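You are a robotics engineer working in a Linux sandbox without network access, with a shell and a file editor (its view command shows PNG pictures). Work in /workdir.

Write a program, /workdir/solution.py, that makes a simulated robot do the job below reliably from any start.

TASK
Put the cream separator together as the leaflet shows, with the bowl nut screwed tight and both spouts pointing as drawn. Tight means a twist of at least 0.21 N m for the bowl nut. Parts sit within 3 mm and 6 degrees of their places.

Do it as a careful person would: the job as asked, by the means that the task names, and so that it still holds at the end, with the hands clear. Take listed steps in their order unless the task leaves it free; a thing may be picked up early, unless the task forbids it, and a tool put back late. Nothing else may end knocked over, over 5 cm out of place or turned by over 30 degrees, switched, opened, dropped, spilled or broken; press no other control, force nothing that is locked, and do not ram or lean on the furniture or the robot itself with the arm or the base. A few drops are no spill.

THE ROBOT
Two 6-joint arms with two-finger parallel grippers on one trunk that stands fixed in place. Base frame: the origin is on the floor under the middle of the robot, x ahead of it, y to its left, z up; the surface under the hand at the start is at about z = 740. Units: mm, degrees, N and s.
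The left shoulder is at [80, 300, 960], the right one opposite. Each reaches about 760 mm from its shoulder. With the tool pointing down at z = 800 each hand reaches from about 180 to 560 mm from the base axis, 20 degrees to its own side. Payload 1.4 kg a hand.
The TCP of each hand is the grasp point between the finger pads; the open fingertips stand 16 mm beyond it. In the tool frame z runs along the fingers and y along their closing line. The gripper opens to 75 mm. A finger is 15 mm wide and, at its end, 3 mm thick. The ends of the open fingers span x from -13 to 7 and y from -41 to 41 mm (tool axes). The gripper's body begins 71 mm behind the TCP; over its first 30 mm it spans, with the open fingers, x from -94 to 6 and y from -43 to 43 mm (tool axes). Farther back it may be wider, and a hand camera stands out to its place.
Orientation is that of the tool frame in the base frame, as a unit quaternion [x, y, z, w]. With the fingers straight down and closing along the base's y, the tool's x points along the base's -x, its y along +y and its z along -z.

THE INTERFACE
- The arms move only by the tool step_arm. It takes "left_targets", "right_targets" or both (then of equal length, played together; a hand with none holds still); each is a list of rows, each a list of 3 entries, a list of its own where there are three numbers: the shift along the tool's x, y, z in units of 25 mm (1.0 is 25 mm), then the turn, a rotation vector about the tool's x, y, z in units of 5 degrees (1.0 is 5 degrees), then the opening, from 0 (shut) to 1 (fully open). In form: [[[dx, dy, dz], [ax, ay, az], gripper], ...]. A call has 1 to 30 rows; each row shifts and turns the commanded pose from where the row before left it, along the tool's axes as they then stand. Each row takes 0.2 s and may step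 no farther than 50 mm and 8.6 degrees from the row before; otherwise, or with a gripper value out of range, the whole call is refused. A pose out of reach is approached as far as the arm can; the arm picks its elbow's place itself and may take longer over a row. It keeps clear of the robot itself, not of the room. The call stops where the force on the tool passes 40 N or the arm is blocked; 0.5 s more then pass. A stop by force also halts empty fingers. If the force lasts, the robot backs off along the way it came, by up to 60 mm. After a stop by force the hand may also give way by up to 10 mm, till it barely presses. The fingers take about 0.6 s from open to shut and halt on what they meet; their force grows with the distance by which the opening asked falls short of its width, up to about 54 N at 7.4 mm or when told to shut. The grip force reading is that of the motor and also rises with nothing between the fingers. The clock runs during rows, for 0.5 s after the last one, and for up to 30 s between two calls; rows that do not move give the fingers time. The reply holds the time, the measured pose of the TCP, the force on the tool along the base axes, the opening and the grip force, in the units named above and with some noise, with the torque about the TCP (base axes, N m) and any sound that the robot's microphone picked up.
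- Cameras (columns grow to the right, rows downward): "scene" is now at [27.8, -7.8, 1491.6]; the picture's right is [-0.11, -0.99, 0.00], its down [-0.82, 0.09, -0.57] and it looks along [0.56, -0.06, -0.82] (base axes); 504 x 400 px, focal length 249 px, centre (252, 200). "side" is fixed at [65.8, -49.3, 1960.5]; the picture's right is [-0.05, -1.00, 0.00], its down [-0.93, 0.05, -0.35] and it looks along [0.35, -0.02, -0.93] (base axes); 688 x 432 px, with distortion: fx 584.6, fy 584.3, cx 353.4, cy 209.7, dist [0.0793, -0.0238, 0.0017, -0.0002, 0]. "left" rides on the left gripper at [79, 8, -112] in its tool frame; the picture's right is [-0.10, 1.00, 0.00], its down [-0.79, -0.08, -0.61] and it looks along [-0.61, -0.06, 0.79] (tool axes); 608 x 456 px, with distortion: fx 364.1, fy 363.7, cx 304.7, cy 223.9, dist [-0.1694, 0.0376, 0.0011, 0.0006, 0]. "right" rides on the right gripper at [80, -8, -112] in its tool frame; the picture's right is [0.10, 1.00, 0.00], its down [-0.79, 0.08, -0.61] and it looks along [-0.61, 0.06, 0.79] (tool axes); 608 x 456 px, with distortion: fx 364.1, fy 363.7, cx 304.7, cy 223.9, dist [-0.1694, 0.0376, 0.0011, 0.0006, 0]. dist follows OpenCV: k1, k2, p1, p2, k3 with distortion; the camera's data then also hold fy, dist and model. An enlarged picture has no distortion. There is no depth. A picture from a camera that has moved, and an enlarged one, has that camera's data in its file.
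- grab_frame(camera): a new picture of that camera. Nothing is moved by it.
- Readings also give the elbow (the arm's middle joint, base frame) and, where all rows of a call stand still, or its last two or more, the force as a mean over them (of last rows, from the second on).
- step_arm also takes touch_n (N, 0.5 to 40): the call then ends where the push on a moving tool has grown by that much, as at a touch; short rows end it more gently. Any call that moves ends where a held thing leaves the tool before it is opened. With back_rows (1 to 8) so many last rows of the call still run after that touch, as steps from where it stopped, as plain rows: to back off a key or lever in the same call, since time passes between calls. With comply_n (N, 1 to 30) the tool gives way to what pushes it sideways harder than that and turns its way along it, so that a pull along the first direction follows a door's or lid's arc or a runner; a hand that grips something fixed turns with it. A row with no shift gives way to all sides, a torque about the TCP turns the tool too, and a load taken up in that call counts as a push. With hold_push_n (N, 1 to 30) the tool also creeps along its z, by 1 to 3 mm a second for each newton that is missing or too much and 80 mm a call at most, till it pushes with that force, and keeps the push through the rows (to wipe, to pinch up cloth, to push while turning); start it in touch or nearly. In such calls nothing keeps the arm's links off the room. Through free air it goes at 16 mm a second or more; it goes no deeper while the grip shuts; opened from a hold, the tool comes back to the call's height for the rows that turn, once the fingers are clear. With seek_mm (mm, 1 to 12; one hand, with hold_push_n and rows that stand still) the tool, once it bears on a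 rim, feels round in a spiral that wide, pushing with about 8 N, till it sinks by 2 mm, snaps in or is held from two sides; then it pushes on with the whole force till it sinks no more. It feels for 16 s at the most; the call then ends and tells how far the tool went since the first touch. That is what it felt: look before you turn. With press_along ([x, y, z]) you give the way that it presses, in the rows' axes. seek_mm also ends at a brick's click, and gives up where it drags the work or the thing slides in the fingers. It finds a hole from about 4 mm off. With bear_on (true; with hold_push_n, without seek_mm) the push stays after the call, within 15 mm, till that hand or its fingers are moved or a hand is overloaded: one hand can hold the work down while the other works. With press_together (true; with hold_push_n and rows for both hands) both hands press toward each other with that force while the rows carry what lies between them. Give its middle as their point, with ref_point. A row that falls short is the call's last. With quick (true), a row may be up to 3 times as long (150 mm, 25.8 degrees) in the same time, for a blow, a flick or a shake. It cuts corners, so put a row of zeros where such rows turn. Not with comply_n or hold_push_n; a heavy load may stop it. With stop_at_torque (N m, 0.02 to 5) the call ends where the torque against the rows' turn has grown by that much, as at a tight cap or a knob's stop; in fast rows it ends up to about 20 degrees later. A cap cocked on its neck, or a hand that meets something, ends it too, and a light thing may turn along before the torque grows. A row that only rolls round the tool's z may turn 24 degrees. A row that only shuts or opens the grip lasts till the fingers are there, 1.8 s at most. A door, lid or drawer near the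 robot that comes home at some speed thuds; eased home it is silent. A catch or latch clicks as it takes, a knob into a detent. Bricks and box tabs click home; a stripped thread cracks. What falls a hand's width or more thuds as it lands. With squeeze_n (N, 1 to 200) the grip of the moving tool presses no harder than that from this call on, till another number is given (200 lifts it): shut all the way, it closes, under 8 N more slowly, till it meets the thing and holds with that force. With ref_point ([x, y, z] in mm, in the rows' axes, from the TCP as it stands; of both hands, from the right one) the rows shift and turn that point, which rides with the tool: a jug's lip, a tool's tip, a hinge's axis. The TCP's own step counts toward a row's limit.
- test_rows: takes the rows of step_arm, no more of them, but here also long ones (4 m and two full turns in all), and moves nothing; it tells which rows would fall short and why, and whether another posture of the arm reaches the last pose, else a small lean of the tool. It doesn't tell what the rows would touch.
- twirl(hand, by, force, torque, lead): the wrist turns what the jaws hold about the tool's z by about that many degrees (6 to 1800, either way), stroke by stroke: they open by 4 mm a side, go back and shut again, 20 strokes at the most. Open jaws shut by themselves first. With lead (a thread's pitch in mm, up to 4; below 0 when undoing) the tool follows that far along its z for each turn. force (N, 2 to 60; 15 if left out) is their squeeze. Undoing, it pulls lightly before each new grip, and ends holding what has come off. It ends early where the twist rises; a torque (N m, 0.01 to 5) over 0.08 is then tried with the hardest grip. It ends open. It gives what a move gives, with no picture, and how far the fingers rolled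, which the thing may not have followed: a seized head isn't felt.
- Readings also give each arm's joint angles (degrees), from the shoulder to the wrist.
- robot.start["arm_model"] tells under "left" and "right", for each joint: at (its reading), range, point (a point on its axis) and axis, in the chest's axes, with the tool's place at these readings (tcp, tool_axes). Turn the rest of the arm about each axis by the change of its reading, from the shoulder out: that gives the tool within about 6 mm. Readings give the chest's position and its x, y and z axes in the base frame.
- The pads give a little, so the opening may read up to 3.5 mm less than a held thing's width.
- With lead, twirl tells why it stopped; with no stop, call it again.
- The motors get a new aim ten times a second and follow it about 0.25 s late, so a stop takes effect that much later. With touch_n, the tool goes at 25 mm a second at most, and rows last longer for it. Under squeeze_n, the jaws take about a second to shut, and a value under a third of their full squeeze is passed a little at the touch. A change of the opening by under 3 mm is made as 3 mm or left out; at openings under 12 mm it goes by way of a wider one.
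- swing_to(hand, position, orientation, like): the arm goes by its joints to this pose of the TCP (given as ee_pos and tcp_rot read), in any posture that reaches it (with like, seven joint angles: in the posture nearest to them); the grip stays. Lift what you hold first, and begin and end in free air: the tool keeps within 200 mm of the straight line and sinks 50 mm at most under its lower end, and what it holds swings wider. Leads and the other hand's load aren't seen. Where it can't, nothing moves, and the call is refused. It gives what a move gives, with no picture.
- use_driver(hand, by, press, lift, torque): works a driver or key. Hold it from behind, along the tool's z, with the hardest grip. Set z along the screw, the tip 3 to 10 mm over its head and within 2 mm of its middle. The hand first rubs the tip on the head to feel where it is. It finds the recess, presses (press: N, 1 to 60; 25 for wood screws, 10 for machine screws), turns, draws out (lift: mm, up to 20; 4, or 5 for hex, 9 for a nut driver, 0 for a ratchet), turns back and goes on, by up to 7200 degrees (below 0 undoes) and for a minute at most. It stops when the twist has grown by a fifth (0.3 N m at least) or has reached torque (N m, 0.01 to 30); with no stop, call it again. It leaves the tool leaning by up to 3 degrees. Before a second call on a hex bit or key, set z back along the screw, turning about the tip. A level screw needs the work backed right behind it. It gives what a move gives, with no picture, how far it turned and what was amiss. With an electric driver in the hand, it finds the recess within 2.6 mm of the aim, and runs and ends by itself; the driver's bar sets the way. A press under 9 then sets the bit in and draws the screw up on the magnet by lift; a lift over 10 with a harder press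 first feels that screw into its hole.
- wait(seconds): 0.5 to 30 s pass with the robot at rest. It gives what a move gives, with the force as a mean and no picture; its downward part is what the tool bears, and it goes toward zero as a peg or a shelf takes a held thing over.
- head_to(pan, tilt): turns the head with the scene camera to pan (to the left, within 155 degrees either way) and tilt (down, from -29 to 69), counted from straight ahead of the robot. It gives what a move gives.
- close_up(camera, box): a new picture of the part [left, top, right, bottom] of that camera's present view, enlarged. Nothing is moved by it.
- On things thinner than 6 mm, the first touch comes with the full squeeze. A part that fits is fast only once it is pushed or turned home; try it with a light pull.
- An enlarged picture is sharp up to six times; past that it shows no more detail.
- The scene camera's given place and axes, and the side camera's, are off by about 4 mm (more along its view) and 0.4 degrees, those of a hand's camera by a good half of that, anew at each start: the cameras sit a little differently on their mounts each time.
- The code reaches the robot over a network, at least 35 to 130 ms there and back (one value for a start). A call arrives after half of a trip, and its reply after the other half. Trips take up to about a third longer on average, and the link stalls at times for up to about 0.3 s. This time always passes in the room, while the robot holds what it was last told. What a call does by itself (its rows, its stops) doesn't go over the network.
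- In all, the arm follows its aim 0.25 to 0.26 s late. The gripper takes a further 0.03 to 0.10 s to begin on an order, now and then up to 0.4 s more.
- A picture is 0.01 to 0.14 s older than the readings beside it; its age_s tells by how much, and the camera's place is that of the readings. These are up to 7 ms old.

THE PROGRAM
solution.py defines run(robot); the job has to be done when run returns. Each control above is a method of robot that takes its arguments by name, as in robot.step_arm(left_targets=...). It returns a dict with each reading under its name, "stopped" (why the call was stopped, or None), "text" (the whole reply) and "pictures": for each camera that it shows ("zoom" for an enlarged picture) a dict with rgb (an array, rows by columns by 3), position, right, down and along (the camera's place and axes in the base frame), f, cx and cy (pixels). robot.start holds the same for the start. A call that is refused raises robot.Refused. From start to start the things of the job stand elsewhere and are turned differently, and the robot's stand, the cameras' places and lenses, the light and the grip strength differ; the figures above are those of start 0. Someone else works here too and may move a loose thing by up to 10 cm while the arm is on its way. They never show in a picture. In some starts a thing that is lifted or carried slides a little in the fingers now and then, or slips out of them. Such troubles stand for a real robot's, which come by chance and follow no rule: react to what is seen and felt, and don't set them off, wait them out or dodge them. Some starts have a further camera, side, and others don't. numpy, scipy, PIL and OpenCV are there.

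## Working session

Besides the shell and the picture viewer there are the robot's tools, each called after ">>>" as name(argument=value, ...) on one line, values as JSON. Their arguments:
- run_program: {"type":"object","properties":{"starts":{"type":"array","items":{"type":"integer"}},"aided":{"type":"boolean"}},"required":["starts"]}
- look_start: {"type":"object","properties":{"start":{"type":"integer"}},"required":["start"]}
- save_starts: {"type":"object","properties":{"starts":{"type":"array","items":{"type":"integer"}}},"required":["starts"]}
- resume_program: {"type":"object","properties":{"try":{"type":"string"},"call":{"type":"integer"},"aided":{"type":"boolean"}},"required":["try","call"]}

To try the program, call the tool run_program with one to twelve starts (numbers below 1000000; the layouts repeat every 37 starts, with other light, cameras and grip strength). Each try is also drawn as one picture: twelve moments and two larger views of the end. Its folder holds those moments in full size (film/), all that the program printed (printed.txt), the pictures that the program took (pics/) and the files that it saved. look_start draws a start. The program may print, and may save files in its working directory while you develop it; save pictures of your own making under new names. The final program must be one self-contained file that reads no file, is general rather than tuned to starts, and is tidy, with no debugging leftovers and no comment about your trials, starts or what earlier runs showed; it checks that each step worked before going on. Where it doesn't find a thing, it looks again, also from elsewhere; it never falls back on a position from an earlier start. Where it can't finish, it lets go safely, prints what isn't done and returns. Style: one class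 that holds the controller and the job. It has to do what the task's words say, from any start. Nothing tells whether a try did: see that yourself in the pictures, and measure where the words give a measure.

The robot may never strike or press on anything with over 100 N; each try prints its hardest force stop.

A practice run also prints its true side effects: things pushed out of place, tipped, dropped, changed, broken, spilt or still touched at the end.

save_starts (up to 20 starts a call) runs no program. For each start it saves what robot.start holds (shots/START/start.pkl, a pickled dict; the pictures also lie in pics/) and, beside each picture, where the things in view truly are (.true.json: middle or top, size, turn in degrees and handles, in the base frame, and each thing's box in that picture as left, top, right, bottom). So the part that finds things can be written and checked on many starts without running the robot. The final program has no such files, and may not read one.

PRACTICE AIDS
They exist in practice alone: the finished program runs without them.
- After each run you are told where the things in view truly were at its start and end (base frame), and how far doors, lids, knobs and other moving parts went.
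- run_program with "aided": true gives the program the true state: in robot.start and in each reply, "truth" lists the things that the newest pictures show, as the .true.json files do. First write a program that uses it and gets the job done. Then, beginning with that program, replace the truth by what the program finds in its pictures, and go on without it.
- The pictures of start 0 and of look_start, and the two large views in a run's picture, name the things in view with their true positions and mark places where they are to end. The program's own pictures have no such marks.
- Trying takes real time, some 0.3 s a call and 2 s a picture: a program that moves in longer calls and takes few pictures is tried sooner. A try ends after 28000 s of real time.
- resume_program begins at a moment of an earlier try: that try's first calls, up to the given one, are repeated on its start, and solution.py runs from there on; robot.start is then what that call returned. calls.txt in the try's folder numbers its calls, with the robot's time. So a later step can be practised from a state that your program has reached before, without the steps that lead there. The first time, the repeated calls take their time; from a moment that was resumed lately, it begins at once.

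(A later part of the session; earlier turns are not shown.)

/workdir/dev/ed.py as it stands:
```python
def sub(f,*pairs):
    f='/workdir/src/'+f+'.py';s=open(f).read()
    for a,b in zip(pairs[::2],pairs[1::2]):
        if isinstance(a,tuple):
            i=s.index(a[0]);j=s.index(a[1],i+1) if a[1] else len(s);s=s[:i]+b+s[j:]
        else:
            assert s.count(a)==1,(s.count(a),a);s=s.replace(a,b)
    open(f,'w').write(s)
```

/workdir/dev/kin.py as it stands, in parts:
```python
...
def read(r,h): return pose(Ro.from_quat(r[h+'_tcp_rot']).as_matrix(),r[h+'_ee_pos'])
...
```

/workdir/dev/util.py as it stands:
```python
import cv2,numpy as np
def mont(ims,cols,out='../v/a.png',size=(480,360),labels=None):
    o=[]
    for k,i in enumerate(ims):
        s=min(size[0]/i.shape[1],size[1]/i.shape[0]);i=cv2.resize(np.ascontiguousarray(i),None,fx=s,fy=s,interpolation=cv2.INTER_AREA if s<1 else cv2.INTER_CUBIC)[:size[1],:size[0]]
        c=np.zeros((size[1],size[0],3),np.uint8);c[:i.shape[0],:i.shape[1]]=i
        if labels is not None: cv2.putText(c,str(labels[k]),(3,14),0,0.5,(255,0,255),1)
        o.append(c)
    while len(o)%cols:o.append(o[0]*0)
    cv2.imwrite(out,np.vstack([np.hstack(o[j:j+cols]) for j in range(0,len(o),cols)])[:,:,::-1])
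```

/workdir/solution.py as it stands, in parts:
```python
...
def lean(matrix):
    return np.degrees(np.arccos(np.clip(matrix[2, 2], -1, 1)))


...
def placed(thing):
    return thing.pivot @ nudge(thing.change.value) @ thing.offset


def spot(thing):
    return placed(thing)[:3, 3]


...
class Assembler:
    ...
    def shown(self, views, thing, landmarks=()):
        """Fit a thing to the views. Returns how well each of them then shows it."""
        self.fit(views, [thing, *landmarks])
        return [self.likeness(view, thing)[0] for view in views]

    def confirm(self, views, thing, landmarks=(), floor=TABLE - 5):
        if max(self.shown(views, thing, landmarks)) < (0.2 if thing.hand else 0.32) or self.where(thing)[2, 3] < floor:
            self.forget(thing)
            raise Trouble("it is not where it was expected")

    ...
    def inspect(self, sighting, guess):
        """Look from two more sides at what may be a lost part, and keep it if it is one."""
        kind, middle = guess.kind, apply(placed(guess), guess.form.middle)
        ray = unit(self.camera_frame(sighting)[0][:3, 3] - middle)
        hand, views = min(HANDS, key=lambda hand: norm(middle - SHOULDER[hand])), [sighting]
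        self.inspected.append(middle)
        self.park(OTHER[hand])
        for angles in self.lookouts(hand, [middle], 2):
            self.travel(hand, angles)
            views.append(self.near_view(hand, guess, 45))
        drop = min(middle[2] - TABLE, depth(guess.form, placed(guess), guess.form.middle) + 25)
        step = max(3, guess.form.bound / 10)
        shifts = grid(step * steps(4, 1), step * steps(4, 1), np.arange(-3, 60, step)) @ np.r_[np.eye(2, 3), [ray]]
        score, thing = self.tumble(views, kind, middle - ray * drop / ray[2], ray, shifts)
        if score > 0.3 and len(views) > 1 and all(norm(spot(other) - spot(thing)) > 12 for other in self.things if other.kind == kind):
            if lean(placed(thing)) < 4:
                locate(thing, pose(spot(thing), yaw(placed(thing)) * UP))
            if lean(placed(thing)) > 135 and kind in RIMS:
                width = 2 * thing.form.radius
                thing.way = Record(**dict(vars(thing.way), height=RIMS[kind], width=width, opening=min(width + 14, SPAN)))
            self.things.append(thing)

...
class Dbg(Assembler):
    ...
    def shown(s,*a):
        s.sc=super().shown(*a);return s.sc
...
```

View /workdir/v/a.png

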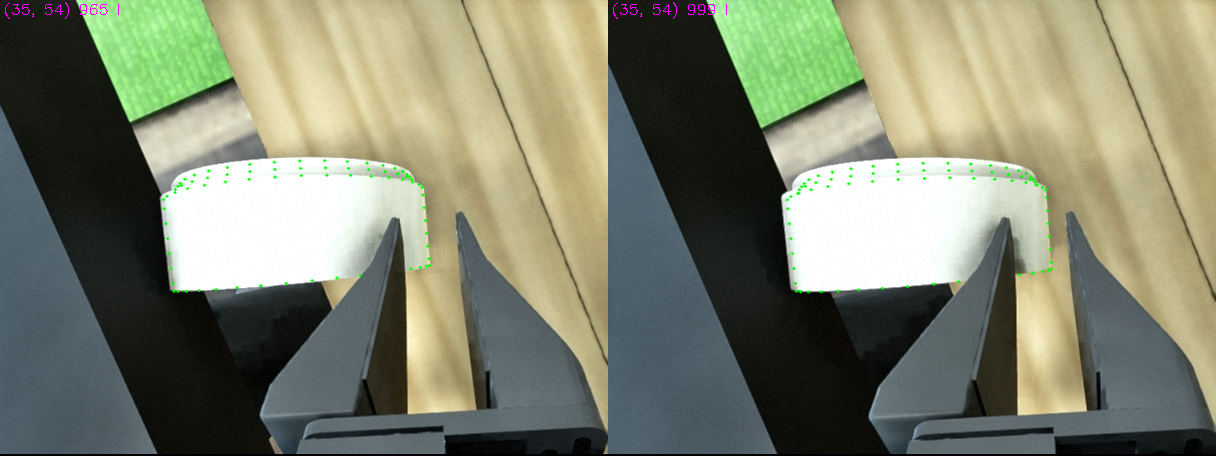

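```bash
cd /workdir/dev; python - <<'E'
from ed import sub
sub('j_job','''        if max(self.shown(views, thing, landmarks)) < (0.2 if thing.hand else 0.32) or''','''        least = 0.2 if thing.hand or lean(placed(thing)) > 40 else 0.32
        if max(self.shown(views, thing, landmarks)) < least or''',
'''        if score > 0.3 and len(views) > 1 and all(norm(spot(other) - spot(thing)) > 12 for other in self.things if other.kind == kind):
''','''        known = any(norm(spot(other) - spot(thing)) < 12 for other in self.things if other.kind == kind)
        if score > (0.3 if len(views) > 1 else 0.45) and not known:
''')
E
cat feas.py | head -30; time python feas.py 'range(0,37,6)' | tail -20; cat /workdir/src/[a-z]_*.py > /workdir/solution.py; cp -r /workdir/src /workdir/src_036; python -c "import ast;ast.parse(open('/workdir/solution.py').read())"
```

```text
from off import *
import sys
LAY=pickle.load(open('lay.pkl','rb'))
def layout(s):
    A=fake(s);A.things=[body(NAMES[t['name']],pose(foot(t),t['yaw']*UP)) for t in TRUTH[s]];D=[t for t in A.things if t.kind in('disc','neck')];c=np.mean([spot(t) for t in D],0)*[1,1,0]
    ring=[t for t in A.things if t.kind=='ring'][0]
    A.things+=[body('plug',pose(c+756*UP)),body('rack',pose(c+740*UP,(bearing(placed(D[0])[:,0])+90)*UP)),body('rest',raised(placed(ring),-9))]+[body(k,LAY[s][k][1]) for k in('nut','tank','base')]
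    A.base=A.things[-1];A.stack=[A.base];return A
if __name__=='__main__':
  for s in eval(sys.argv[1]):
    A=layout(s);o=[];t0=time.time()
    for kind in PARTS:
        t=max((t for t in A.loose() if t.kind==kind),key=lambda t:spot(t)[0])
        for k in range(3):
            try:p=A.plan(t)
            except Trouble:o.append(kind.upper()+'!');locate(t,pose(A.seat(kind)));break
            if p.cost>9 or k or p.cramped or not p.fitting:o.append('%s %s%d %.0f%s%s'%(kind,p.hand[0],p.tilt,p.cost,' cr'*p.cramped,' relay'*(not p.fitting)))
            locate(t,raised(p.place,-HANDLING[kind].drop*p.fitting));h=HANDLING[kind].heading
            if p.fitting and abs(A.amiss(t))<2:break
        A.stack.append(t)
    print(s,'%.0fs'%(time.time()-t0),', '.join(o),flush=True)
0 36s 
6 36s ring r25 9, disc r40 6 cr
12 35s cream l50 9
18 24s ring r25 9
24 27s ring r45 10, milk l35 10, milk l35 3
30 26s cream l45 12, cream r35 3
36 21s ring r45 10
real	3m25.825s
user	3m25.881s
sys	0m0.079s
```

>>> run_program(starts=[59,60,61,62,63,64,65,66,67,68,69,70])

```text
start 59: the program ran to its end; ended at 1735 s after 1061 calls; force stops 0; side effects: none; picture: runs/036_start59/film.png
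truly, at the start (base frame, mm): bowl bottom middle [647.0, -131.0, 780.0], turned -4.0 degrees; rubber ring middle [460.0, -261.0, 751.0], turned -80.0 degrees; distributor cone middle [501.0, -422.0, 759.0], turned 121.0 degrees; cone disc middle [253.0, -221.0, 768.0], turned -90.0 degrees; cone disc middle [253.0, -303.0, 768.0], turned -90.0 degrees; cone disc middle [253.0, -385.0, 768.0], turned -90.0 degrees; cone disc middle [254.0, -467.0, 768.0], turned -90.0 degrees; cone disc middle [335.0, -221.0, 768.0], turned -90.0 degrees; cone disc middle [335.0, -303.0, 768.0], turned -90.0 degrees; cone disc middle [336.0, -467.0, 768.0], turned -90.0 degrees; necked disc middle [335.0, -385.0, 773.0], turned -90.0 degrees; bowl hood middle [567.0, -300.0, 769.0], turned -34.0 degrees; milk spout middle [559.0, 83.0, 769.0], turned -73.0 degrees; cream spout middle [344.0, 382.0, 757.0], turned -74.0 degrees; float chamber middle [350.0, 146.0, 761.0], turned -115.0 degrees; float middle [299.0, 15.0, 753.0], turned 35.0 degrees
truly, at the end (base frame, mm): bowl bottom middle [450.0, -70.0, 886.0], turned 23.0 degrees; rubber ring middle [450.0, -70.0, 853.0], turned -12.0 degrees; distributor cone middle [450.0, -71.0, 882.0], turned 149.0 degrees; cone disc middle [450.0, -70.0, 887.0], turned -147.0 degrees; cone disc middle [450.0, -71.0, 884.0], turned -71.0 degrees; cone disc middle [449.0, -71.0, 881.0], turned -108.0 degrees; cone disc middle [450.0, -71.0, 878.0], turned -7.0 degrees; cone disc middle [449.0, -71.0, 875.0], turned -94.0 degrees; cone disc middle [450.0, -71.0, 872.0], turned -84.0 degrees; cone disc middle [450.0, -70.0, 869.0], turned -39.0 degrees; necked disc middle [450.0, -70.0, 895.0], turned -54.0 degrees; bowl hood middle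 [451.0, -70.0, 884.0], turned -16.0 degrees; milk spout middle [450.0, -38.0, 874.0], turned 90.0 degrees; cream spout middle [449.0, -105.0, 914.0], turned -90.0 degrees; float chamber middle [450.0, -71.0, 945.0], turned -135.0 degrees; float middle [449.0, -71.0, 947.0], turned 46.0 degrees
The separator is put together.

start 60: the program ran to its end; ended at 1753 s after 1163 calls; force stops 0; side effects: none; picture: runs/036_start60/film.png
truly, at the start (base frame, mm): bowl bottom middle [628.0, -254.0, 780.0], turned -149.0 degrees; rubber ring middle [509.0, -193.0, 751.0], turned -119.0 degrees; distributor cone middle [411.0, -549.0, 759.0], turned 2.0 degrees; cone disc middle [314.0, -198.0, 768.0], turned -87.0 degrees; cone disc middle [318.0, -280.0, 768.0], turned -87.0 degrees; cone disc middle [323.0, -361.0, 768.0], turned -87.0 degrees; cone disc middle [327.0, -443.0, 768.0], turned -87.0 degrees; cone disc middle [396.0, -193.0, 768.0], turned -87.0 degrees; cone disc middle [400.0, -275.0, 768.0], turned -87.0 degrees; cone disc middle [409.0, -439.0, 768.0], turned -87.0 degrees; necked disc middle [405.0, -357.0, 773.0], turned -87.0 degrees; bowl hood middle [689.0, -77.0, 769.0], turned -94.0 degrees; milk spout middle [632.0, 89.0, 769.0], turned -37.0 degrees; cream spout middle [393.0, 362.0, 757.0], turned -108.0 degrees; float chamber middle [320.0, 140.0, 761.0], turned -139.0 degrees; float middle [463.0, 155.0, 753.0], turned -179.0 degrees
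truly, at the end (base frame, mm): bowl bottom middle [500.0, -20.0, 886.0], turned -155.0 degrees; rubber ring middle [499.0, -20.0, 853.0], turned -145.0 degrees; distributor cone middle [500.0, -20.0, 882.0], turned 60.0 degrees; cone disc middle [500.0, -20.0, 887.0], turned -113.0 degrees; cone disc middle [500.0, -21.0, 884.0], turned -28.0 degrees; cone disc middle [501.0, -21.0, 881.0], turned -83.0 degrees; cone disc middle [500.0, -21.0, 878.0], turned -31.0 degrees; cone disc middle [501.0, -20.0, 875.0], turned -76.0 degrees; cone disc middle [501.0, -21.0, 872.0], turned -100.0 degrees; cone disc middle [500.0, -20.0, 869.0], turned -40.0 degrees; necked disc middle [501.0, -20.0, 895.0], turned -31.0 degrees; bowl hood middle [500.0, -19.0, 884.0], turned -173.0 degrees; milk spout middle [500.0, 13.0, 874.0], turned 89.0 degrees; cream spout middle [501.0, -53.0, 914.0], turned -90.0 degrees; float chamber middle [502.0, -19.0, 945.0], turned -161.0 degrees; float middle [499.0, -19.0, 947.0], turned -170.0 degrees
The separator is put together.

start 61: the program ran to its end; ended at 1747 s after 1194 calls; force stops 0; side effects: none; picture: runs/036_start61/film.png
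truly, at the start (base frame, mm): bowl bottom middle [638.0, -210.0, 780.0], turned -11.0 degrees; rubber ring middle [531.0, -148.0, 751.0], turned -86.0 degrees; distributor cone middle [535.0, -267.0, 759.0], turned 8.0 degrees; cone disc middle [330.0, -108.0, 768.0], turned -88.0 degrees; cone disc middle [333.0, -190.0, 768.0], turned -88.0 degrees; cone disc middle [336.0, -272.0, 768.0], turned -88.0 degrees; cone disc middle [338.0, -354.0, 768.0], turned -88.0 degrees; cone disc middle [412.0, -105.0, 768.0], turned -88.0 degrees; cone disc middle [415.0, -187.0, 768.0], turned -88.0 degrees; cone disc middle [420.0, -351.0, 768.0], turned -88.0 degrees; necked disc middle [418.0, -269.0, 773.0], turned -88.0 degrees; bowl hood middle [671.0, -3.0, 769.0], turned -90.0 degrees; milk spout middle [628.0, 252.0, 769.0], turned -72.0 degrees; cream spout middle [358.0, 517.0, 757.0], turned 58.0 degrees; float chamber middle [385.0, 266.0, 761.0], turned 89.0 degrees; float middle [348.0, 120.0, 753.0], turned 31.0 degrees
truly, at the end (base frame, mm): bowl bottom middle [500.0, 80.0, 886.0], turned 23.0 degrees; rubber ring middle [500.0, 81.0, 853.0], turned -157.0 degrees; distributor cone middle [501.0, 80.0, 882.0], turned -23.0 degrees; cone disc middle [500.0, 80.0, 887.0], turned -69.0 degrees; cone disc middle [501.0, 80.0, 884.0], turned -57.0 degrees; cone disc middle [501.0, 80.0, 881.0], turned -120.0 degrees; cone disc middle [501.0, 79.0, 878.0], turned 2.0 degrees; cone disc middle [500.0, 80.0, 875.0], turned -82.0 degrees; cone disc middle [500.0, 80.0, 872.0], turned -29.0 degrees; cone disc middle [502.0, 80.0, 869.0], turned -54.0 degrees; necked disc middle [500.0, 80.0, 895.0], turned -120.0 degrees; bowl hood middle [500.0, 81.0,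 884.0], turned 121.0 degrees; milk spout middle [500.0, 113.0, 874.0], turned 89.0 degrees; cream spout middle [499.0, 47.0, 914.0], turned -90.0 degrees; float chamber middle [499.0, 80.0, 945.0], turned 71.0 degrees; float middle [499.0, 81.0, 947.0], turned 32.0 degrees
The separator is put together.

start 62: the program ran to its end; ended at 1609 s after 1075 calls; force stops 0; side effects: none; picture: runs/036_start62/film.png
truly, at the start (base frame, mm): bowl bottom middle [632.0, -71.0, 780.0], turned -89.0 degrees; rubber ring middle [511.0, -230.0, 751.0], turned -111.0 degrees; distributor cone middle [607.0, -334.0, 759.0], turned -128.0 degrees; cone disc middle [324.0, -152.0, 768.0], turned -91.0 degrees; cone disc middle [324.0, -234.0, 768.0], turned -91.0 degrees; cone disc middle [323.0, -316.0, 768.0], turned -91.0 degrees; cone disc middle [322.0, -398.0, 768.0], turned -91.0 degrees; cone disc middle [406.0, -153.0, 768.0], turned -91.0 degrees; cone disc middle [406.0, -235.0, 768.0], turned -91.0 degrees; cone disc middle [404.0, -399.0, 768.0], turned -91.0 degrees; necked disc middle [405.0, -317.0, 773.0], turned -91.0 degrees; bowl hood middle [626.0, -167.0, 769.0], turned 60.0 degrees; milk spout middle [594.0, 216.0, 769.0], turned 139.0 degrees; cream spout middle [368.0, 415.0, 757.0], turned -90.0 degrees; float chamber middle [374.0, 191.0, 761.0], turned 66.0 degrees; float middle [313.0, -44.0, 753.0], turned -76.0 degrees
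truly, at the end (base frame, mm): bowl bottom middle [500.0, 30.0, 886.0], turned -96.0 degrees; rubber ring middle [500.0, 31.0, 853.0], turned -162.0 degrees; distributor cone middle [500.0, 30.0, 882.0], turned -82.0 degrees; cone disc middle [500.0, 30.0, 878.0], turned -66.0 degrees; cone disc middle [501.0, 30.0, 881.0], turned -55.0 degrees; cone disc middle [501.0, 30.0, 884.0], turned -108.0 degrees; cone disc middle [500.0, 30.0, 887.0], turned 12.0 degrees; cone disc middle [500.0, 30.0, 869.0], turned -75.0 degrees; cone disc middle [500.0, 31.0, 872.0], turned -46.0 degrees; cone disc middle [501.0, 30.0, 875.0], turned -36.0 degrees; necked disc middle [500.0, 30.0, 895.0], turned -57.0 degrees; bowl hood middle [499.0, 30.0, 884.0], turned 79.0 degrees; milk spout middle [500.0, 63.0, 874.0], turned 89.0 degrees; cream spout middle [499.0, -3.0, 914.0], turned -90.0 degrees; float chamber middle [500.0, 30.0, 945.0], turned 47.0 degrees; float middle [502.0, 30.0, 947.0], turned -46.0 degrees
The separator is put together.

start 63: the program ran to its end; ended at 1640 s after 1072 calls; force stops 0; side effects: none; picture: runs/036_start63/film.png
truly, at the start (base frame, mm): bowl bottom middle [565.0, -322.0, 780.0], turned -4.0 degrees; rubber ring middle [474.0, -137.0, 751.0], turned -61.0 degrees; distributor cone middle [460.0, -412.0, 759.0], turned -49.0 degrees; cone disc middle [252.0, -170.0, 768.0], turned -85.0 degrees; cone disc middle [259.0, -252.0, 768.0], turned -85.0 degrees; cone disc middle [265.0, -334.0, 768.0], turned -85.0 degrees; cone disc middle [272.0, -415.0, 768.0], turned -85.0 degrees; cone disc middle [334.0, -164.0, 768.0], turned -85.0 degrees; cone disc middle [340.0, -245.0, 768.0], turned -85.0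 degrees; cone disc middle [354.0, -409.0, 768.0], turned -85.0 degrees; necked disc middle [347.0, -327.0, 773.0], turned -85.0 degrees; bowl hood middle [692.0, -66.0, 769.0], turned 9.0 degrees; milk spout middle [577.0, 276.0, 769.0], turned -139.0 degrees; cream spout middle [332.0, 401.0, 757.0], turned -54.0 degrees; float chamber middle [281.0, 178.0, 761.0], turned -171.0 degrees; float middle [279.0, 60.0, 753.0], turned -176.0 degrees
truly, at the end (base frame, mm): bowl bottom middle [450.0, 30.0, 886.0], turned 23.0 degrees; rubber ring middle [450.0, 29.0, 853.0], turned -66.0 degrees; distributor cone middle [450.0, 30.0, 882.0], turned 2.0 degrees; cone disc middle [449.0, 30.0, 887.0], turned -56.0 degrees; cone disc middle [449.0, 31.0, 884.0], turned -60.0 degrees; cone disc middle [449.0, 30.0, 881.0], turned -140.0 degrees; cone disc middle [450.0, 30.0, 878.0], turned -97.0 degrees; cone disc middle [449.0, 30.0, 875.0], turned -74.0 degrees; cone disc middle [449.0, 29.0, 872.0], turned -89.0 degrees; cone disc middle [449.0, 30.0, 869.0], turned -36.0 degrees; necked disc middle [450.0, 30.0, 895.0], turned -39.0 degrees; bowl hood middle [450.0, 29.0, 884.0], turned 24.0 degrees; milk spout middle [451.0, 62.0, 874.0], turned 90.0 degrees; cream spout middle [449.0, -4.0, 914.0], turned -90.0 degrees; float chamber middle [450.0, 29.0, 945.0], turned 150.0 degrees; float middle [451.0, 30.0, 947.0], turned -147.0 degrees
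The separator is put together.

start 64: the program ran to its end; ended at 1793 s after 1261 calls; force stops 0; side effects: none; picture: runs/036_start64/film.png
truly, at the start (base frame, mm): bowl bottom middle [454.0, -413.0, 780.0], turned -31.0 degrees; rubber ring middle [528.0, -210.0, 751.0], turned -106.0 degrees; distributor cone middle [640.0, -260.0, 759.0], turned -111.0 degrees; cone disc middle [314.0, -52.0, 768.0], turned -93.0 degrees; cone disc middle [309.0, -134.0, 768.0], turned -93.0 degrees; cone disc middle [304.0, -216.0, 768.0], turned -93.0 degrees; cone disc middle [299.0, -298.0, 768.0], turned -93.0 degrees; cone disc middle [396.0, -57.0, 768.0], turned -93.0 degrees; cone disc middle [391.0, -139.0, 768.0], turned -93.0 degrees; cone disc middle [381.0, -302.0, 768.0], turned -93.0 degrees; necked disc middle [386.0, -221.0, 773.0], turned -93.0 degrees; bowl hood middle [579.0, -69.0, 769.0], turned -172.0 degrees; milk spout middle [676.0, 267.0, 769.0], turned -65.0 degrees; cream spout middle [337.0, 485.0, 757.0], turned -77.0 degrees; float chamber middle [463.0, 267.0, 761.0], turned -63.0 degrees; float middle [329.0, 159.0, 753.0], turned 88.0 degrees
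truly, at the end (base frame, mm): bowl bottom middle [500.0, 80.0, 886.0], turned 23.0 degrees; rubber ring middle [501.0, 80.0, 853.0], turned -171.0 degrees; distributor cone middle [500.0, 81.0, 882.0], turned -86.0 degrees; cone disc middle [500.0, 81.0, 878.0], turned -76.0 degrees; cone disc middle [500.0, 81.0, 881.0], turned -76.0 degrees; cone disc middle [500.0, 81.0, 884.0], turned -146.0 degrees; cone disc middle [500.0, 81.0, 887.0], turned -56.0 degrees; cone disc middle [500.0, 81.0, 869.0], turned -93.0 degrees; cone disc middle [500.0, 81.0, 872.0], turned -33.0 degrees; cone disc middle [499.0, 81.0, 875.0], turned -29.0 degrees; necked disc middle [500.0, 80.0, 895.0], turned -117.0 degrees; bowl hood middle [500.0, 81.0, 884.0], turned 117.0 degrees; milk spout middle [501.0, 113.0, 874.0], turned 89.0 degrees; cream spout middle [499.0, 47.0, 914.0], turned -91.0 degrees; float chamber middle [500.0, 81.0, 945.0], turned -76.0 degrees; float middle [499.0, 81.0, 947.0], turned 99.0 degrees
The separator is put together.

start 65: the program ran to its end; ended at 1674 s after 1062 calls; force stops 0; side effects: none; picture: runs/036_start65/film.png
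truly, at the start (base frame, mm): bowl bottom middle [536.0, -199.0, 780.0], turned -64.0 degrees; rubber ring middle [466.0, -367.0, 751.0], turned -92.0 degrees; distributor cone middle [566.0, -344.0, 759.0], turned 140.0 degrees; cone disc middle [286.0, -251.0, 768.0], turned -88.0 degrees; cone disc middle [289.0, -333.0, 768.0], turned -88.0 degrees; cone disc middle [292.0, -415.0, 768.0], turned -88.0 degrees; cone disc middle [295.0, -497.0, 768.0], turned -88.0 degrees; cone disc middle [368.0, -248.0, 768.0], turned -88.0 degrees; cone disc middle [371.0, -330.0, 768.0], turned -88.0 degrees; cone disc middle [377.0, -493.0, 768.0], turned -88.0 degrees; necked disc middle [374.0, -412.0, 773.0], turned -88.0 degrees; bowl hood middle [568.0, -545.0, 769.0], turned 36.0 degrees; milk spout middle [552.0, 128.0, 769.0], turned -166.0 degrees; cream spout middle [297.0, 282.0, 757.0], turned 82.0 degrees; float chamber middle [307.0, 77.0, 761.0], turned 10.0 degrees; float middle [229.0, -57.0, 753.0], turned -120.0 degrees
truly, at the end (base frame, mm): bowl bottom middle [450.0, -70.0, 886.0], turned -37.0 degrees; rubber ring middle [450.0, -69.0, 853.0], turned 0.0 degrees; distributor cone middle [450.0, -71.0, 882.0], turned 160.0 degrees; cone disc middle [449.0, -71.0, 887.0], turned -110.0 degrees; cone disc middle [450.0, -71.0, 884.0], turned -30.0 degrees; cone disc middle [449.0, -71.0, 881.0], turned -99.0 degrees; cone disc middle [450.0, -70.0, 878.0], turned -30.0 degrees; cone disc middle [450.0, -71.0, 875.0], turned -80.0 degrees; cone disc middle [450.0, -71.0, 872.0], turned -79.0 degrees; cone disc middle [450.0, -71.0, 869.0], turned -40.0 degrees; necked disc middle [449.0, -70.0, 895.0], turned -52.0 degrees; bowl hood middle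 [450.0, -69.0, 884.0], turned -86.0 degrees; milk spout middle [449.0, -37.0, 874.0], turned 91.0 degrees; cream spout middle [449.0, -103.0, 914.0], turned -90.0 degrees; float chamber middle [451.0, -70.0, 945.0], turned -18.0 degrees; float middle [451.0, -70.0, 947.0], turned 171.0 degrees
The separator is put together.

start 66: the program ran to its end; ended at 1568 s after 1024 calls; force stops 0; side effects: none; picture: runs/036_start66/film.png
truly, at the start (base frame, mm): bowl bottom middle [603.0, -117.0, 780.0], turned 33.0 degrees; rubber ring middle [509.0, -344.0, 751.0], turned -99.0 degrees; distributor cone middle [579.0, -266.0, 759.0], turned 95.0 degrees; cone disc middle [283.0, -249.0, 768.0], turned -87.0 degrees; cone disc middle [287.0, -331.0, 768.0], turned -87.0 degrees; cone disc middle [291.0, -413.0, 768.0], turned -87.0 degrees; cone disc middle [295.0, -495.0, 768.0], turned -87.0 degrees; cone disc middle [365.0, -245.0, 768.0], turned -87.0 degrees; cone disc middle [369.0, -327.0, 768.0], turned -87.0 degrees; cone disc middle [376.0, -491.0, 768.0], turned -87.0 degrees; necked disc middle [373.0, -409.0, 773.0], turned -87.0 degrees; bowl hood middle [475.0, -440.0, 769.0], turned -26.0 degrees; milk spout middle [647.0, 74.0, 769.0], turned 143.0 degrees; cream spout middle [312.0, 295.0, 757.0], turned -91.0 degrees; float chamber middle [274.0, 79.0, 761.0], turned 43.0 degrees; float middle [448.0, 124.0, 753.0], turned -68.0 degrees
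truly, at the end (base frame, mm): bowl bottom middle [450.0, -70.0, 886.0], turned 23.0 degrees; rubber ring middle [451.0, -70.0, 853.0], turned -152.0 degrees; distributor cone middle [450.0, -70.0, 882.0], turned 113.0 degrees; cone disc middle [450.0, -70.0, 887.0], turned -109.0 degrees; cone disc middle [451.0, -70.0, 884.0], turned -31.0 degrees; cone disc middle [451.0, -69.0, 881.0], turned -99.0 degrees; cone disc middle [450.0, -70.0, 878.0], turned -31.0 degrees; cone disc middle [451.0, -70.0, 875.0], turned -84.0 degrees; cone disc middle [451.0, -69.0, 872.0], turned -79.0 degrees; cone disc middle [450.0, -70.0, 869.0], turned -35.0 degrees; necked disc middle [450.0, -69.0, 895.0], turned -49.0 degrees; bowl hood middle [450.0, -69.0, 884.0], turned 13.0 degrees; milk spout middle [450.0, -38.0, 874.0], turned 89.0 degrees; cream spout middle [449.0, -105.0, 914.0], turned -90.0 degrees; float chamber middle [449.0, -71.0, 945.0], turned 14.0 degrees; float middle [449.0, -71.0, 947.0], turned -79.0 degrees
The separator is put together.

start 67: the program ran to its end; ended at 1616 s after 1029 calls; force stops 0; side effects: none; picture: runs/036_start67/film.png
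truly, at the start (base frame, mm): bowl bottom middle [546.0, -268.0, 780.0], turned 29.0 degrees; rubber ring middle [567.0, -415.0, 751.0], turned -90.0 degrees; distributor cone middle [486.0, -547.0, 759.0], turned -92.0 degrees; cone disc middle [310.0, -297.0, 768.0], turned -93.0 degrees; cone disc middle [307.0, -379.0, 768.0], turned -93.0 degrees; cone disc middle [303.0, -461.0, 768.0], turned -93.0 degrees; cone disc middle [299.0, -543.0, 768.0], turned -93.0 degrees; cone disc middle [392.0, -301.0, 768.0], turned -93.0 degrees; cone disc middle [389.0, -382.0, 768.0], turned -93.0 degrees; cone disc middle [381.0, -546.0, 768.0], turned -93.0 degrees; necked disc middle [385.0, -464.0, 773.0], turned -93.0 degrees; bowl hood middle [680.0, -207.0, 769.0], turned -62.0 degrees; milk spout middle [562.0, 69.0, 769.0], turned 129.0 degrees; cream spout middle [354.0, 323.0, 757.0], turned 124.0 degrees; float chamber middle [354.0, 40.0, 761.0], turned -94.0 degrees; float middle [346.0, -162.0, 753.0], turned -45.0 degrees
truly, at the end (base frame, mm): bowl bottom middle [500.0, -120.0, 886.0], turned 23.0 degrees; rubber ring middle [500.0, -121.0, 853.0], turned -1.0 degrees; distributor cone middle [500.0, -120.0, 882.0], turned -57.0 degrees; cone disc middle [500.0, -120.0, 878.0], turned -86.0 degrees; cone disc middle [500.0, -121.0, 881.0], turned -53.0 degrees; cone disc middle [501.0, -120.0, 884.0], turned -103.0 degrees; cone disc middle [500.0, -120.0, 887.0], turned -33.0 degrees; cone disc middle [501.0, -119.0, 869.0], turned -87.0 degrees; cone disc middle [501.0, -119.0, 872.0], turned -104.0 degrees; cone disc middle [501.0, -119.0, 875.0], turned -44.0 degrees; necked disc middle [501.0, -120.0, 895.0], turned -67.0 degrees; bowl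 hood middle [501.0, -119.0, 885.0], turned -62.0 degrees; milk spout middle [500.0, -86.0, 874.0], turned 90.0 degrees; cream spout middle [501.0, -153.0, 914.0], turned -89.0 degrees; float chamber middle [501.0, -119.0, 945.0], turned -122.0 degrees; float middle [501.0, -120.0, 947.0], turned -54.0 degrees
The separator is put together.

start 68: the program ran to its end; ended at 1654 s after 1064 calls; force stops 0; side effects: none; picture: runs/036_start68/film.png
truly, at the start (base frame, mm): bowl bottom middle [474.0, -225.0, 780.0], turned -104.0 degrees; rubber ring middle [544.0, -371.0, 751.0], turned -85.0 degrees; distributor cone middle [375.0, -588.0, 759.0], turned -83.0 degrees; cone disc middle [300.0, -237.0, 768.0], turned -90.0 degrees; cone disc middle [299.0, -319.0, 768.0], turned -90.0 degrees; cone disc middle [299.0, -401.0, 768.0], turned -90.0 degrees; cone disc middle [298.0, -483.0, 768.0], turned -90.0 degrees; cone disc middle [382.0, -238.0, 768.0], turned -90.0 degrees; cone disc middle [381.0, -320.0, 768.0], turned -90.0 degrees; cone disc middle [380.0, -484.0, 768.0], turned -90.0 degrees; necked disc middle [381.0, -402.0, 773.0], turned -90.0 degrees; bowl hood middle [646.0, -375.0, 769.0], turned -95.0 degrees; milk spout middle [621.0, 102.0, 769.0], turned 107.0 degrees; cream spout middle [431.0, 387.0, 757.0], turned 91.0 degrees; float chamber middle [412.0, 118.0, 761.0], turned -49.0 degrees; float middle [348.0, -10.0, 753.0], turned 3.0 degrees
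truly, at the end (base frame, mm): bowl bottom middle [500.0, -70.0, 886.0], turned -97.0 degrees; rubber ring middle [500.0, -69.0, 853.0], turned 6.0 degrees; distributor cone middle [500.0, -70.0, 882.0], turned -21.0 degrees; cone disc middle [501.0, -71.0, 878.0], turned -97.0 degrees; cone disc middle [501.0, -70.0, 881.0], turned -23.0 degrees; cone disc middle [501.0, -70.0, 884.0], turned -96.0 degrees; cone disc middle [500.0, -70.0, 887.0], turned -27.0 degrees; cone disc middle [501.0, -70.0, 869.0], turned -78.0 degrees; cone disc middle [500.0, -71.0, 872.0], turned -86.0 degrees; cone disc middle [501.0, -70.0, 875.0], turned -36.0 degrees; necked disc middle [501.0, -70.0, 895.0], turned -36.0 degrees; bowl hood middle [500.0, -69.0, 884.0], turned -60.0 degrees; milk spout middle [501.0, -37.0, 874.0], turned 89.0 degrees; cream spout middle [500.0, -103.0, 914.0], turned -90.0 degrees; float chamber middle [501.0, -70.0, 945.0], turned -70.0 degrees; float middle [500.0, -68.0, 947.0], turned -16.0 degrees
The separator is put together.

start 69: the program ran to its end; ended at 1600 s after 1002 calls; force stops 0; side effects: none; picture: runs/036_start69/film.png
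truly, at the start (base frame, mm): bowl bottom middle [456.0, -87.0, 780.0], turned -100.0 degrees; rubber ring middle [499.0, -187.0, 751.0], turned -54.0 degrees; distributor cone middle [619.0, 37.0, 759.0], turned 56.0 degrees; cone disc middle [260.0, -56.0, 768.0], turned -89.0 degrees; cone disc middle [261.0, -138.0, 768.0], turned -89.0 degrees; cone disc middle [262.0, -220.0, 768.0], turned -89.0 degrees; cone disc middle [264.0, -302.0, 768.0], turned -89.0 degrees; cone disc middle [342.0, -55.0, 768.0], turned -89.0 degrees; cone disc middle [343.0, -137.0, 768.0], turned -89.0 degrees; cone disc middle [346.0, -301.0, 768.0], turned -89.0 degrees; necked disc middle [344.0, -219.0, 773.0], turned -89.0 degrees; bowl hood middle [550.0, -297.0, 769.0], turned -69.0 degrees; milk spout middle [586.0, 266.0, 769.0], turned 166.0 degrees; cream spout middle [297.0, 511.0, 757.0], turned -177.0 degrees; float chamber middle [326.0, 285.0, 761.0], turned 6.0 degrees; float middle [273.0, 58.0, 753.0], turned 38.0 degrees
truly, at the end (base frame, mm): bowl bottom middle [450.0, 80.0, 886.0], turned -97.0 degrees; rubber ring middle [450.0, 79.0, 853.0], turned 4.0 degrees; distributor cone middle [451.0, 80.0, 882.0], turned 59.0 degrees; cone disc middle [450.0, 80.0, 887.0], turned -76.0 degrees; cone disc middle [450.0, 80.0, 884.0], turned -74.0 degrees; cone disc middle [451.0, 80.0, 881.0], turned -17.0 degrees; cone disc middle [450.0, 80.0, 878.0], turned -66.0 degrees; cone disc middle [451.0, 80.0, 875.0], turned -77.0 degrees; cone disc middle [450.0, 80.0, 872.0], turned -14.0 degrees; cone disc middle [451.0, 80.0, 869.0], turned -35.0 degrees; necked disc middle [451.0, 80.0, 895.0], turned -113.0 degrees; bowl hood middle [449.0, 80.0, 884.0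], turned -61.0 degrees; milk spout middle [451.0, 112.0, 874.0], turned 88.0 degrees; cream spout middle [449.0, 47.0, 914.0], turned -91.0 degrees; float chamber middle [450.0, 80.0, 945.0], turned -5.0 degrees; float middle [450.0, 81.0, 947.0], turned 68.0 degrees
The separator is put together.

start 70: the program ran to its end; ended at 1784 s after 1135 calls; force stops 0; side effects: none; picture: runs/036_start70/film.png
truly, at the start (base frame, mm): bowl bottom middle [492.0, -229.0, 780.0], turned -95.0 degrees; rubber ring middle [494.0, -349.0, 751.0], turned -79.0 degrees; distributor cone middle [574.0, -379.0, 759.0], turned 5.0 degrees; cone disc middle [307.0, -251.0, 768.0], turned -88.0 degrees; cone disc middle [309.0, -333.0, 768.0], turned -88.0 degrees; cone disc middle [312.0, -415.0, 768.0], turned -88.0 degrees; cone disc middle [314.0, -497.0, 768.0], turned -88.0 degrees; cone disc middle [389.0, -249.0, 768.0], turned -88.0 degrees; cone disc middle [391.0, -331.0, 768.0], turned -88.0 degrees; cone disc middle [396.0, -495.0, 768.0], turned -88.0 degrees; necked disc middle [393.0, -413.0, 773.0], turned -88.0 degrees; bowl hood middle [614.0, -279.0, 769.0], turned -120.0 degrees; milk spout middle [676.0, 124.0, 769.0], turned 76.0 degrees; cream spout middle [351.0, 338.0, 757.0], turned -76.0 degrees; float chamber middle [360.0, 97.0, 761.0], turned -18.0 degrees; float middle [318.0, -155.0, 753.0], turned 16.0 degrees
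truly, at the end (base frame, mm): bowl bottom middle [500.0, -70.0, 886.0], turned -97.0 degrees; rubber ring middle [501.0, -71.0, 853.0], turned -2.0 degrees; distributor cone middle [500.0, -70.0, 882.0], turned 34.0 degrees; cone disc middle [500.0, -70.0, 887.0], turned -76.0 degrees; cone disc middle [500.0, -70.0, 884.0], turned -33.0 degrees; cone disc middle [500.0, -70.0, 881.0], turned -87.0 degrees; cone disc middle [500.0, -71.0, 878.0], turned -27.0 degrees; cone disc middle [501.0, -71.0, 875.0], turned -88.0 degrees; cone disc middle [501.0, -71.0, 872.0], turned -96.0 degrees; cone disc middle [500.0, -71.0, 869.0], turned -36.0 degrees; necked disc middle [500.0, -70.0, 895.0], turned -46.0 degrees; bowl hood middle [500.0, -71.0, 884.0], turned -106.0 degrees; milk spout middle [502.0, -37.0, 874.0], turned 88.0 degrees; cream spout middle [502.0, -103.0, 914.0], turned -89.0 degrees; float chamber middle [501.0, -70.0, 945.0], turned -36.0 degrees; float middle [501.0, -70.0, 947.0], turned -2.0 degrees
The separator is put together.
```

```bash
cd /workdir/runs; cp ../solution.py ../dev/sol_036.py; ls 036_start59 036_start59/film; tail -3 036_start59/calls.txt | cut -c1-300; cat 036_start59/printed.txt; ls 036_start59/pics | tail -5; cat ../dev/pm.py; df -h /workdir | tail -1
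```

```text
036_start59:
calls.txt
film
film.png
pics
printed.txt
solution.py

036_start59/film:
00_0s.png
01_61s.png
02_127s.png
03_205s.png
04_306s.png
05_426s.png
06_649s.png
07_897s.png
08_1111s.png
09_1302s.png
10_1562s.png
11_1735s.png
1059 1733.9 s close_up
1060 1734.0 s close_up
1061 1734.8 s close_up
The separator is put together.
989_zoom.png
990_zoom.json
990_zoom.png
991_zoom.json
991_zoom.png
import cv2,glob,sys
from util import mont
d='/workdir/runs/%s/pics/'%sys.argv[1]
ns=eval(sys.argv[2])
ims=[cv2.imread(glob.glob(d+'%03d_*.png'%n)[0])[...,::-1] for n in ns]
k=int(sys.argv[3]) if len(sys.argv)>3 else 4
mont(ims,k,size=(1520//k,1140//k),labels=ns)
/dev/vda        252G  7.8G   74G  10% /
```

View /workdir/runs/036_start59/film.png

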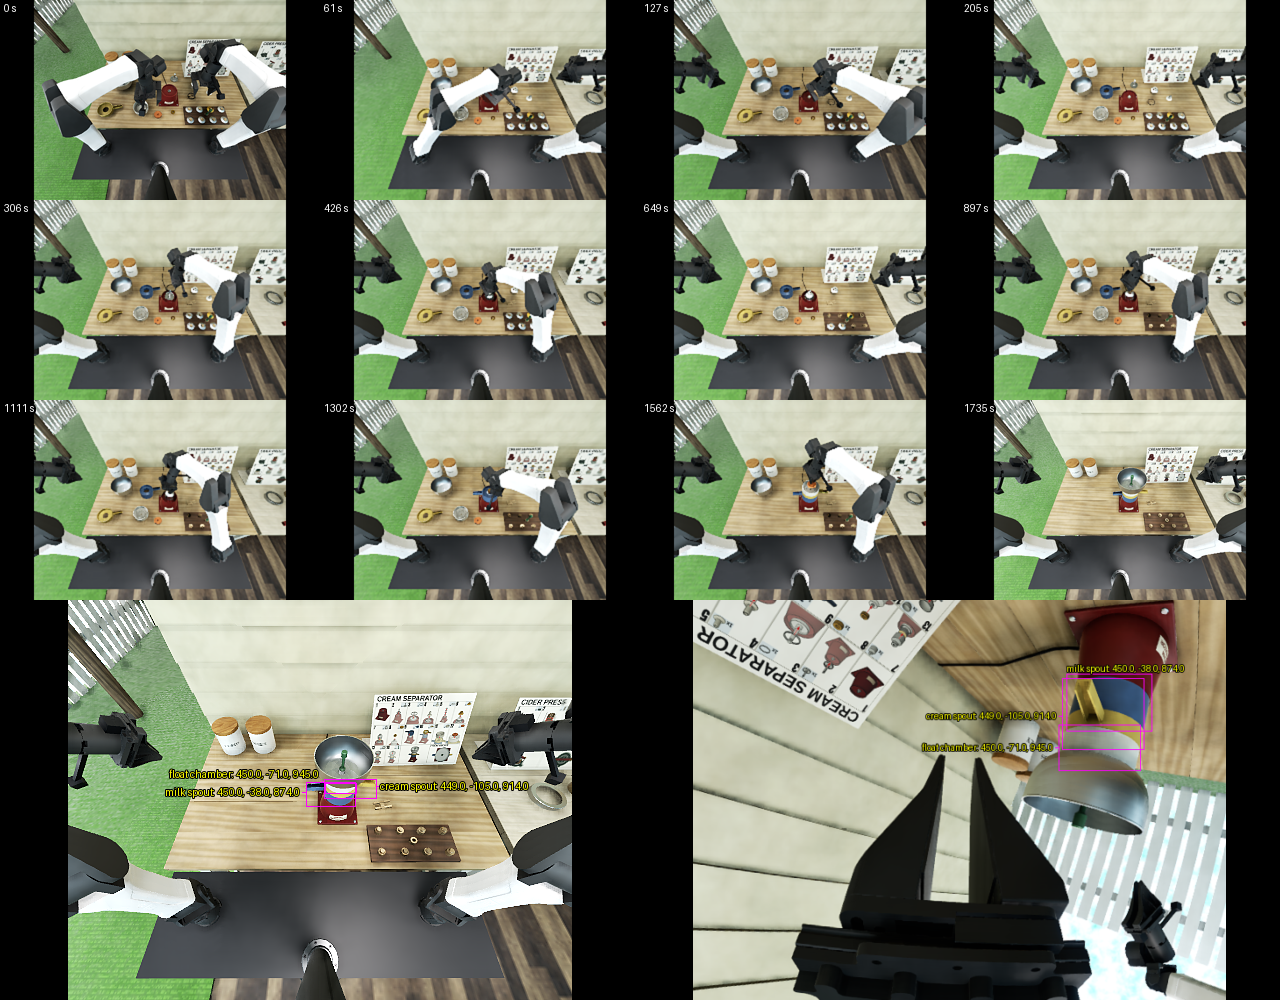

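```bash
cd /workdir/dev; cat > endm.py <<'E'
import cv2,glob,sys,re
from util import mont
ims=[];lab=[]
for d in sorted(glob.glob('/workdir/runs/%s_start*'%sys.argv[1])):
    f=sorted(glob.glob(d+'/pics/*.png'),key=lambda f:int(re.findall(r'(\d+)_[a-z]+\.png',f)[0]))
    for g in f[-2:]:ims.append(cv2.imread(g)[...,::-1] if g==f[-1] else cv2.imread(g)[::-1,::-1,::-1]);lab.append(d[-2:])
mont(ims,6,size=(300,236),labels=lab)
E
python endm.py 036; cd ../runs; for d in 036_start*; do echo $d $(grep -c grab_frame $d/calls.txt) $(grep -ci "stop\|refus" $d/calls.txt); done; head -20 036_start64/calls.txt | cut -c1-200
```

```text
036_start59 26 0
036_start60 25 0
036_start61 25 0
036_start62 25 0
036_start63 25 0
036_start64 25 0
036_start65 25 0
036_start66 25 0
036_start67 25 0
036_start68 25 0
036_start69 25 0
036_start70 25 0
1 4.1 s step_arm
2 5.3 s step_arm
3 9.4 s step_arm
4 10.6 s step_arm
5 11.8 s head_to
6 11.8 s grab_frame
7 12.0 s close_up
8 12.1 s close_up
9 12.2 s close_up
10 12.3 s close_up
11 12.4 s close_up
12 12.5 s close_up
13 12.6 s close_up
14 12.7 s close_up
15 40.2 s step_arm
16 40.3 s grab_frame
17 45.3 s step_arm
18 45.3 s grab_frame
19 49.0 s step_arm
20 49.1 s grab_frame
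```

View /workdir/v/a.png

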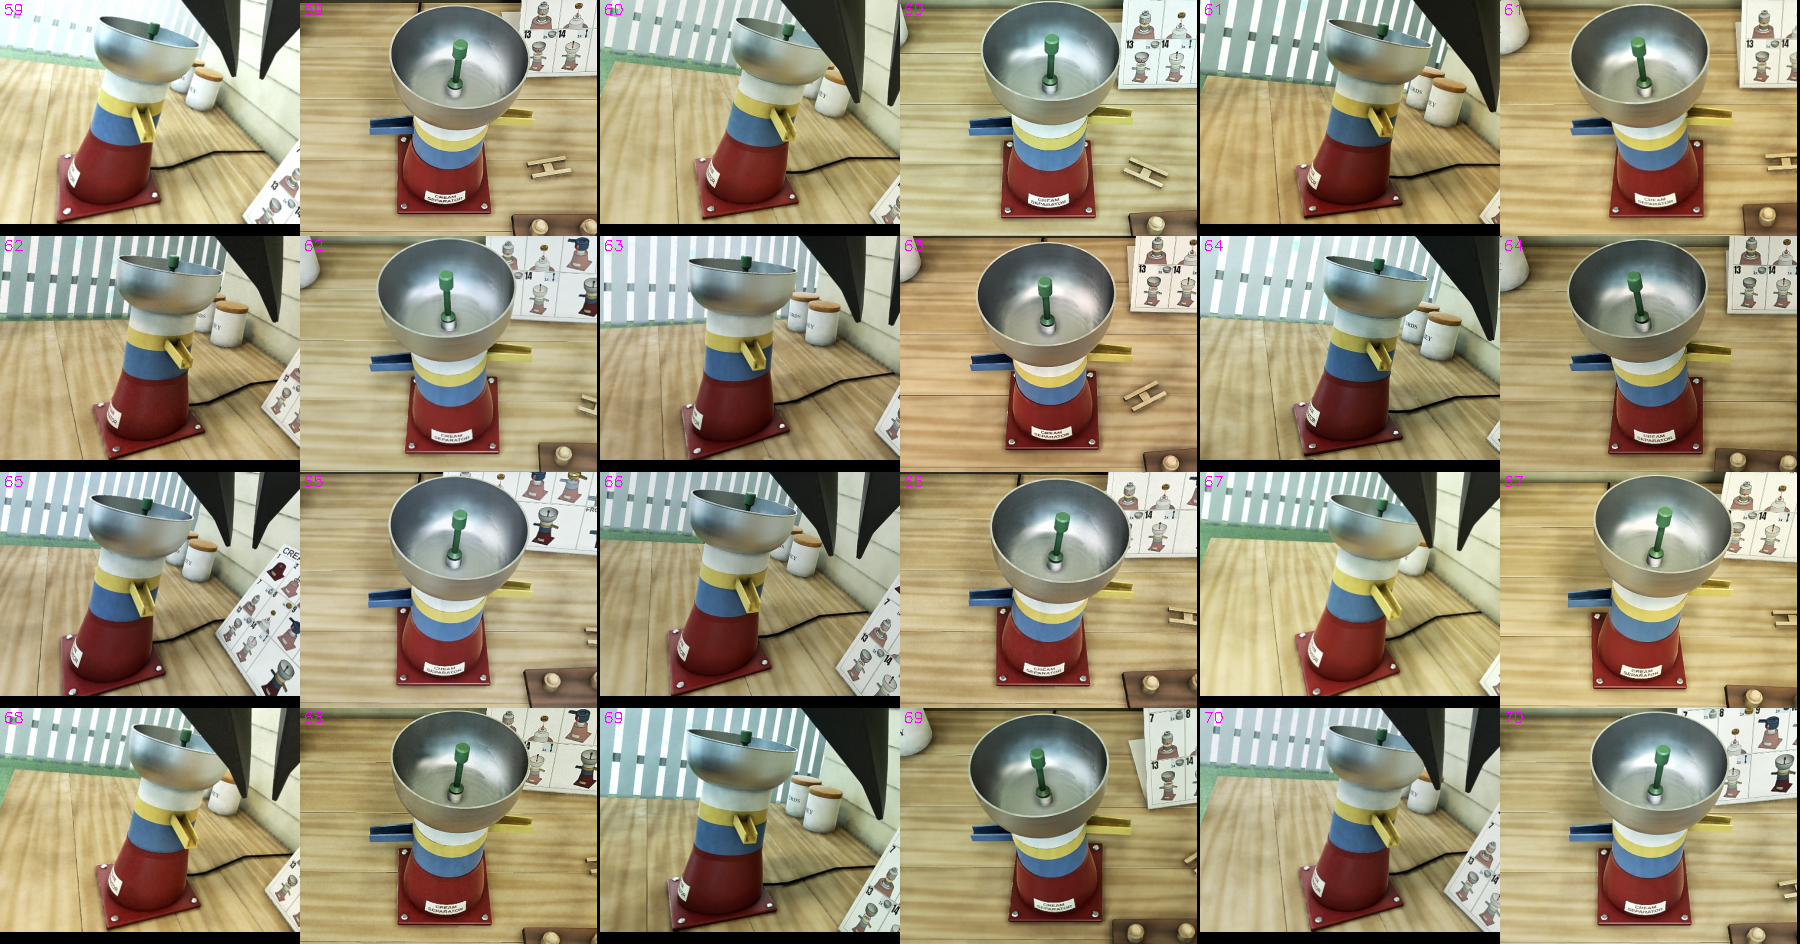

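```bash
cd /workdir/runs; grep grab_frame 036_start59/calls.txt | tail -2; n=$(grep grab_frame 036_start59/calls.txt | tail -1 | cut -d' ' -f1); sed -n "$((n-24)),$((n+24))p" 036_start59/calls.txt | awk '{printf "%s:%s ",$1,substr($4,1,4)}'; cat ../dev/cups.py ../dev/r2.py
```

```text
63 205.2 s grab_frame
897 1479.2 s grab_frame
873:clos 874:step 875:clos 876:step 877:step 878:step 879:step 880:step 881:step 882:step 883:step 884:step 885:step 886:step 887:step 888:clos 889:step 890:step 891:step 892:step 893:step 894:clos 895:clos 896:clos 897:grab 898:clos 899:clos 900:clos 901:clos 902:clos 903:clos 904:clos 905:clos 906:step 907:clos 908:step 909:clos 910:step 911:step 912:clos 913:step 914:step 915:step 916:step 917:step 918:step 919:step 920:step 921:step from off import *
import sys,re
def track(d,names=('milk spout','cream spout','float chamber','float','milk tank')):
    A=Assembler.__new__(Assembler);last={};o=[];thaw(A,snaps(RD(d))[0][2])
    ax=np.array([round(spot(A.base)[0]/50)*50,round((spot(A.base)[1]-30)/50)*50+30])
    ev=[(int(l.split()[0][1:]),' '.join(l.split()[2:4])) for l in open(RD(d)+'/log.txt') if re.match(r'#\d+ \d+s +(grip|align|lower|let_go|press_home|centre|aim)',l)]
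    for m,tr,held in loads(RD(d)+'/truth.pkl'):
        ch=[]
        for t in tr or []:
            if t['name'] in names:
                f=foot(t);p=np.r_[f[:2]-ax,t['yaw']*('spout' in t['name'])];k=t['name'].split()[0 if 'spout' in t['name'] else -1]
                if norm(p[:2])<10 and k not in held and norm(p-last.get(k,99))>.7:last[k]=p;ch.append('%s %s'%(k[:2],','.join('%.0f'%x for x in (p if p[2] else p[:2]))))
        if ch:o.append('#%d %s: '%(m,[e for n,e in ev if n<m][-1].replace(' right','').replace(' left',''))+'; '.join(ch))
    print(d,' | '.join(o))
for s in eval(sys.argv[2]):track((int(sys.argv[1]),s))
def run(robot):
    A=resume(robot,*RES) if RES else Dbg(robot)
    try:
        if not RES:A.survey();A.log('missing',A.missing(),spot(A.base),bearing(placed(A.base)[:,0]))
        for k in PARTS[len(A.stack)-1:UPTO]:
            if k=='disc' and 'FORCES' in globals():HANDLING[k].force=FORCES[(len(A.stack)+int(spot(A.base)[0]*10))%len(FORCES)]
            A.install(k)
        A.clear_hands();A.snap('parked')
        if UPTO>30:A.check_spouts()
        A.close_view('scene',A.seat('plug')+30*UP,40)
    except Exception:A.log(traceback.format_exc())
    A.snap('end');print('fitted',len(A.stack)-1)
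```

```bash
cd /workdir/dev; python pm.py 036_start59 "[875,888,897,907]" 4
```

```text
Traceback (most recent call last):
  File "/workdir/dev/pm.py", line 5, in <module>
    ims=[cv2.imread(glob.glob(d+'%03d_*.png'%n)[0])[...,::-1] for n in ns]
                    ~~~~~~~~~~~~~~~~~~~~~~~~~~~^^^
IndexError: list index out of range
```

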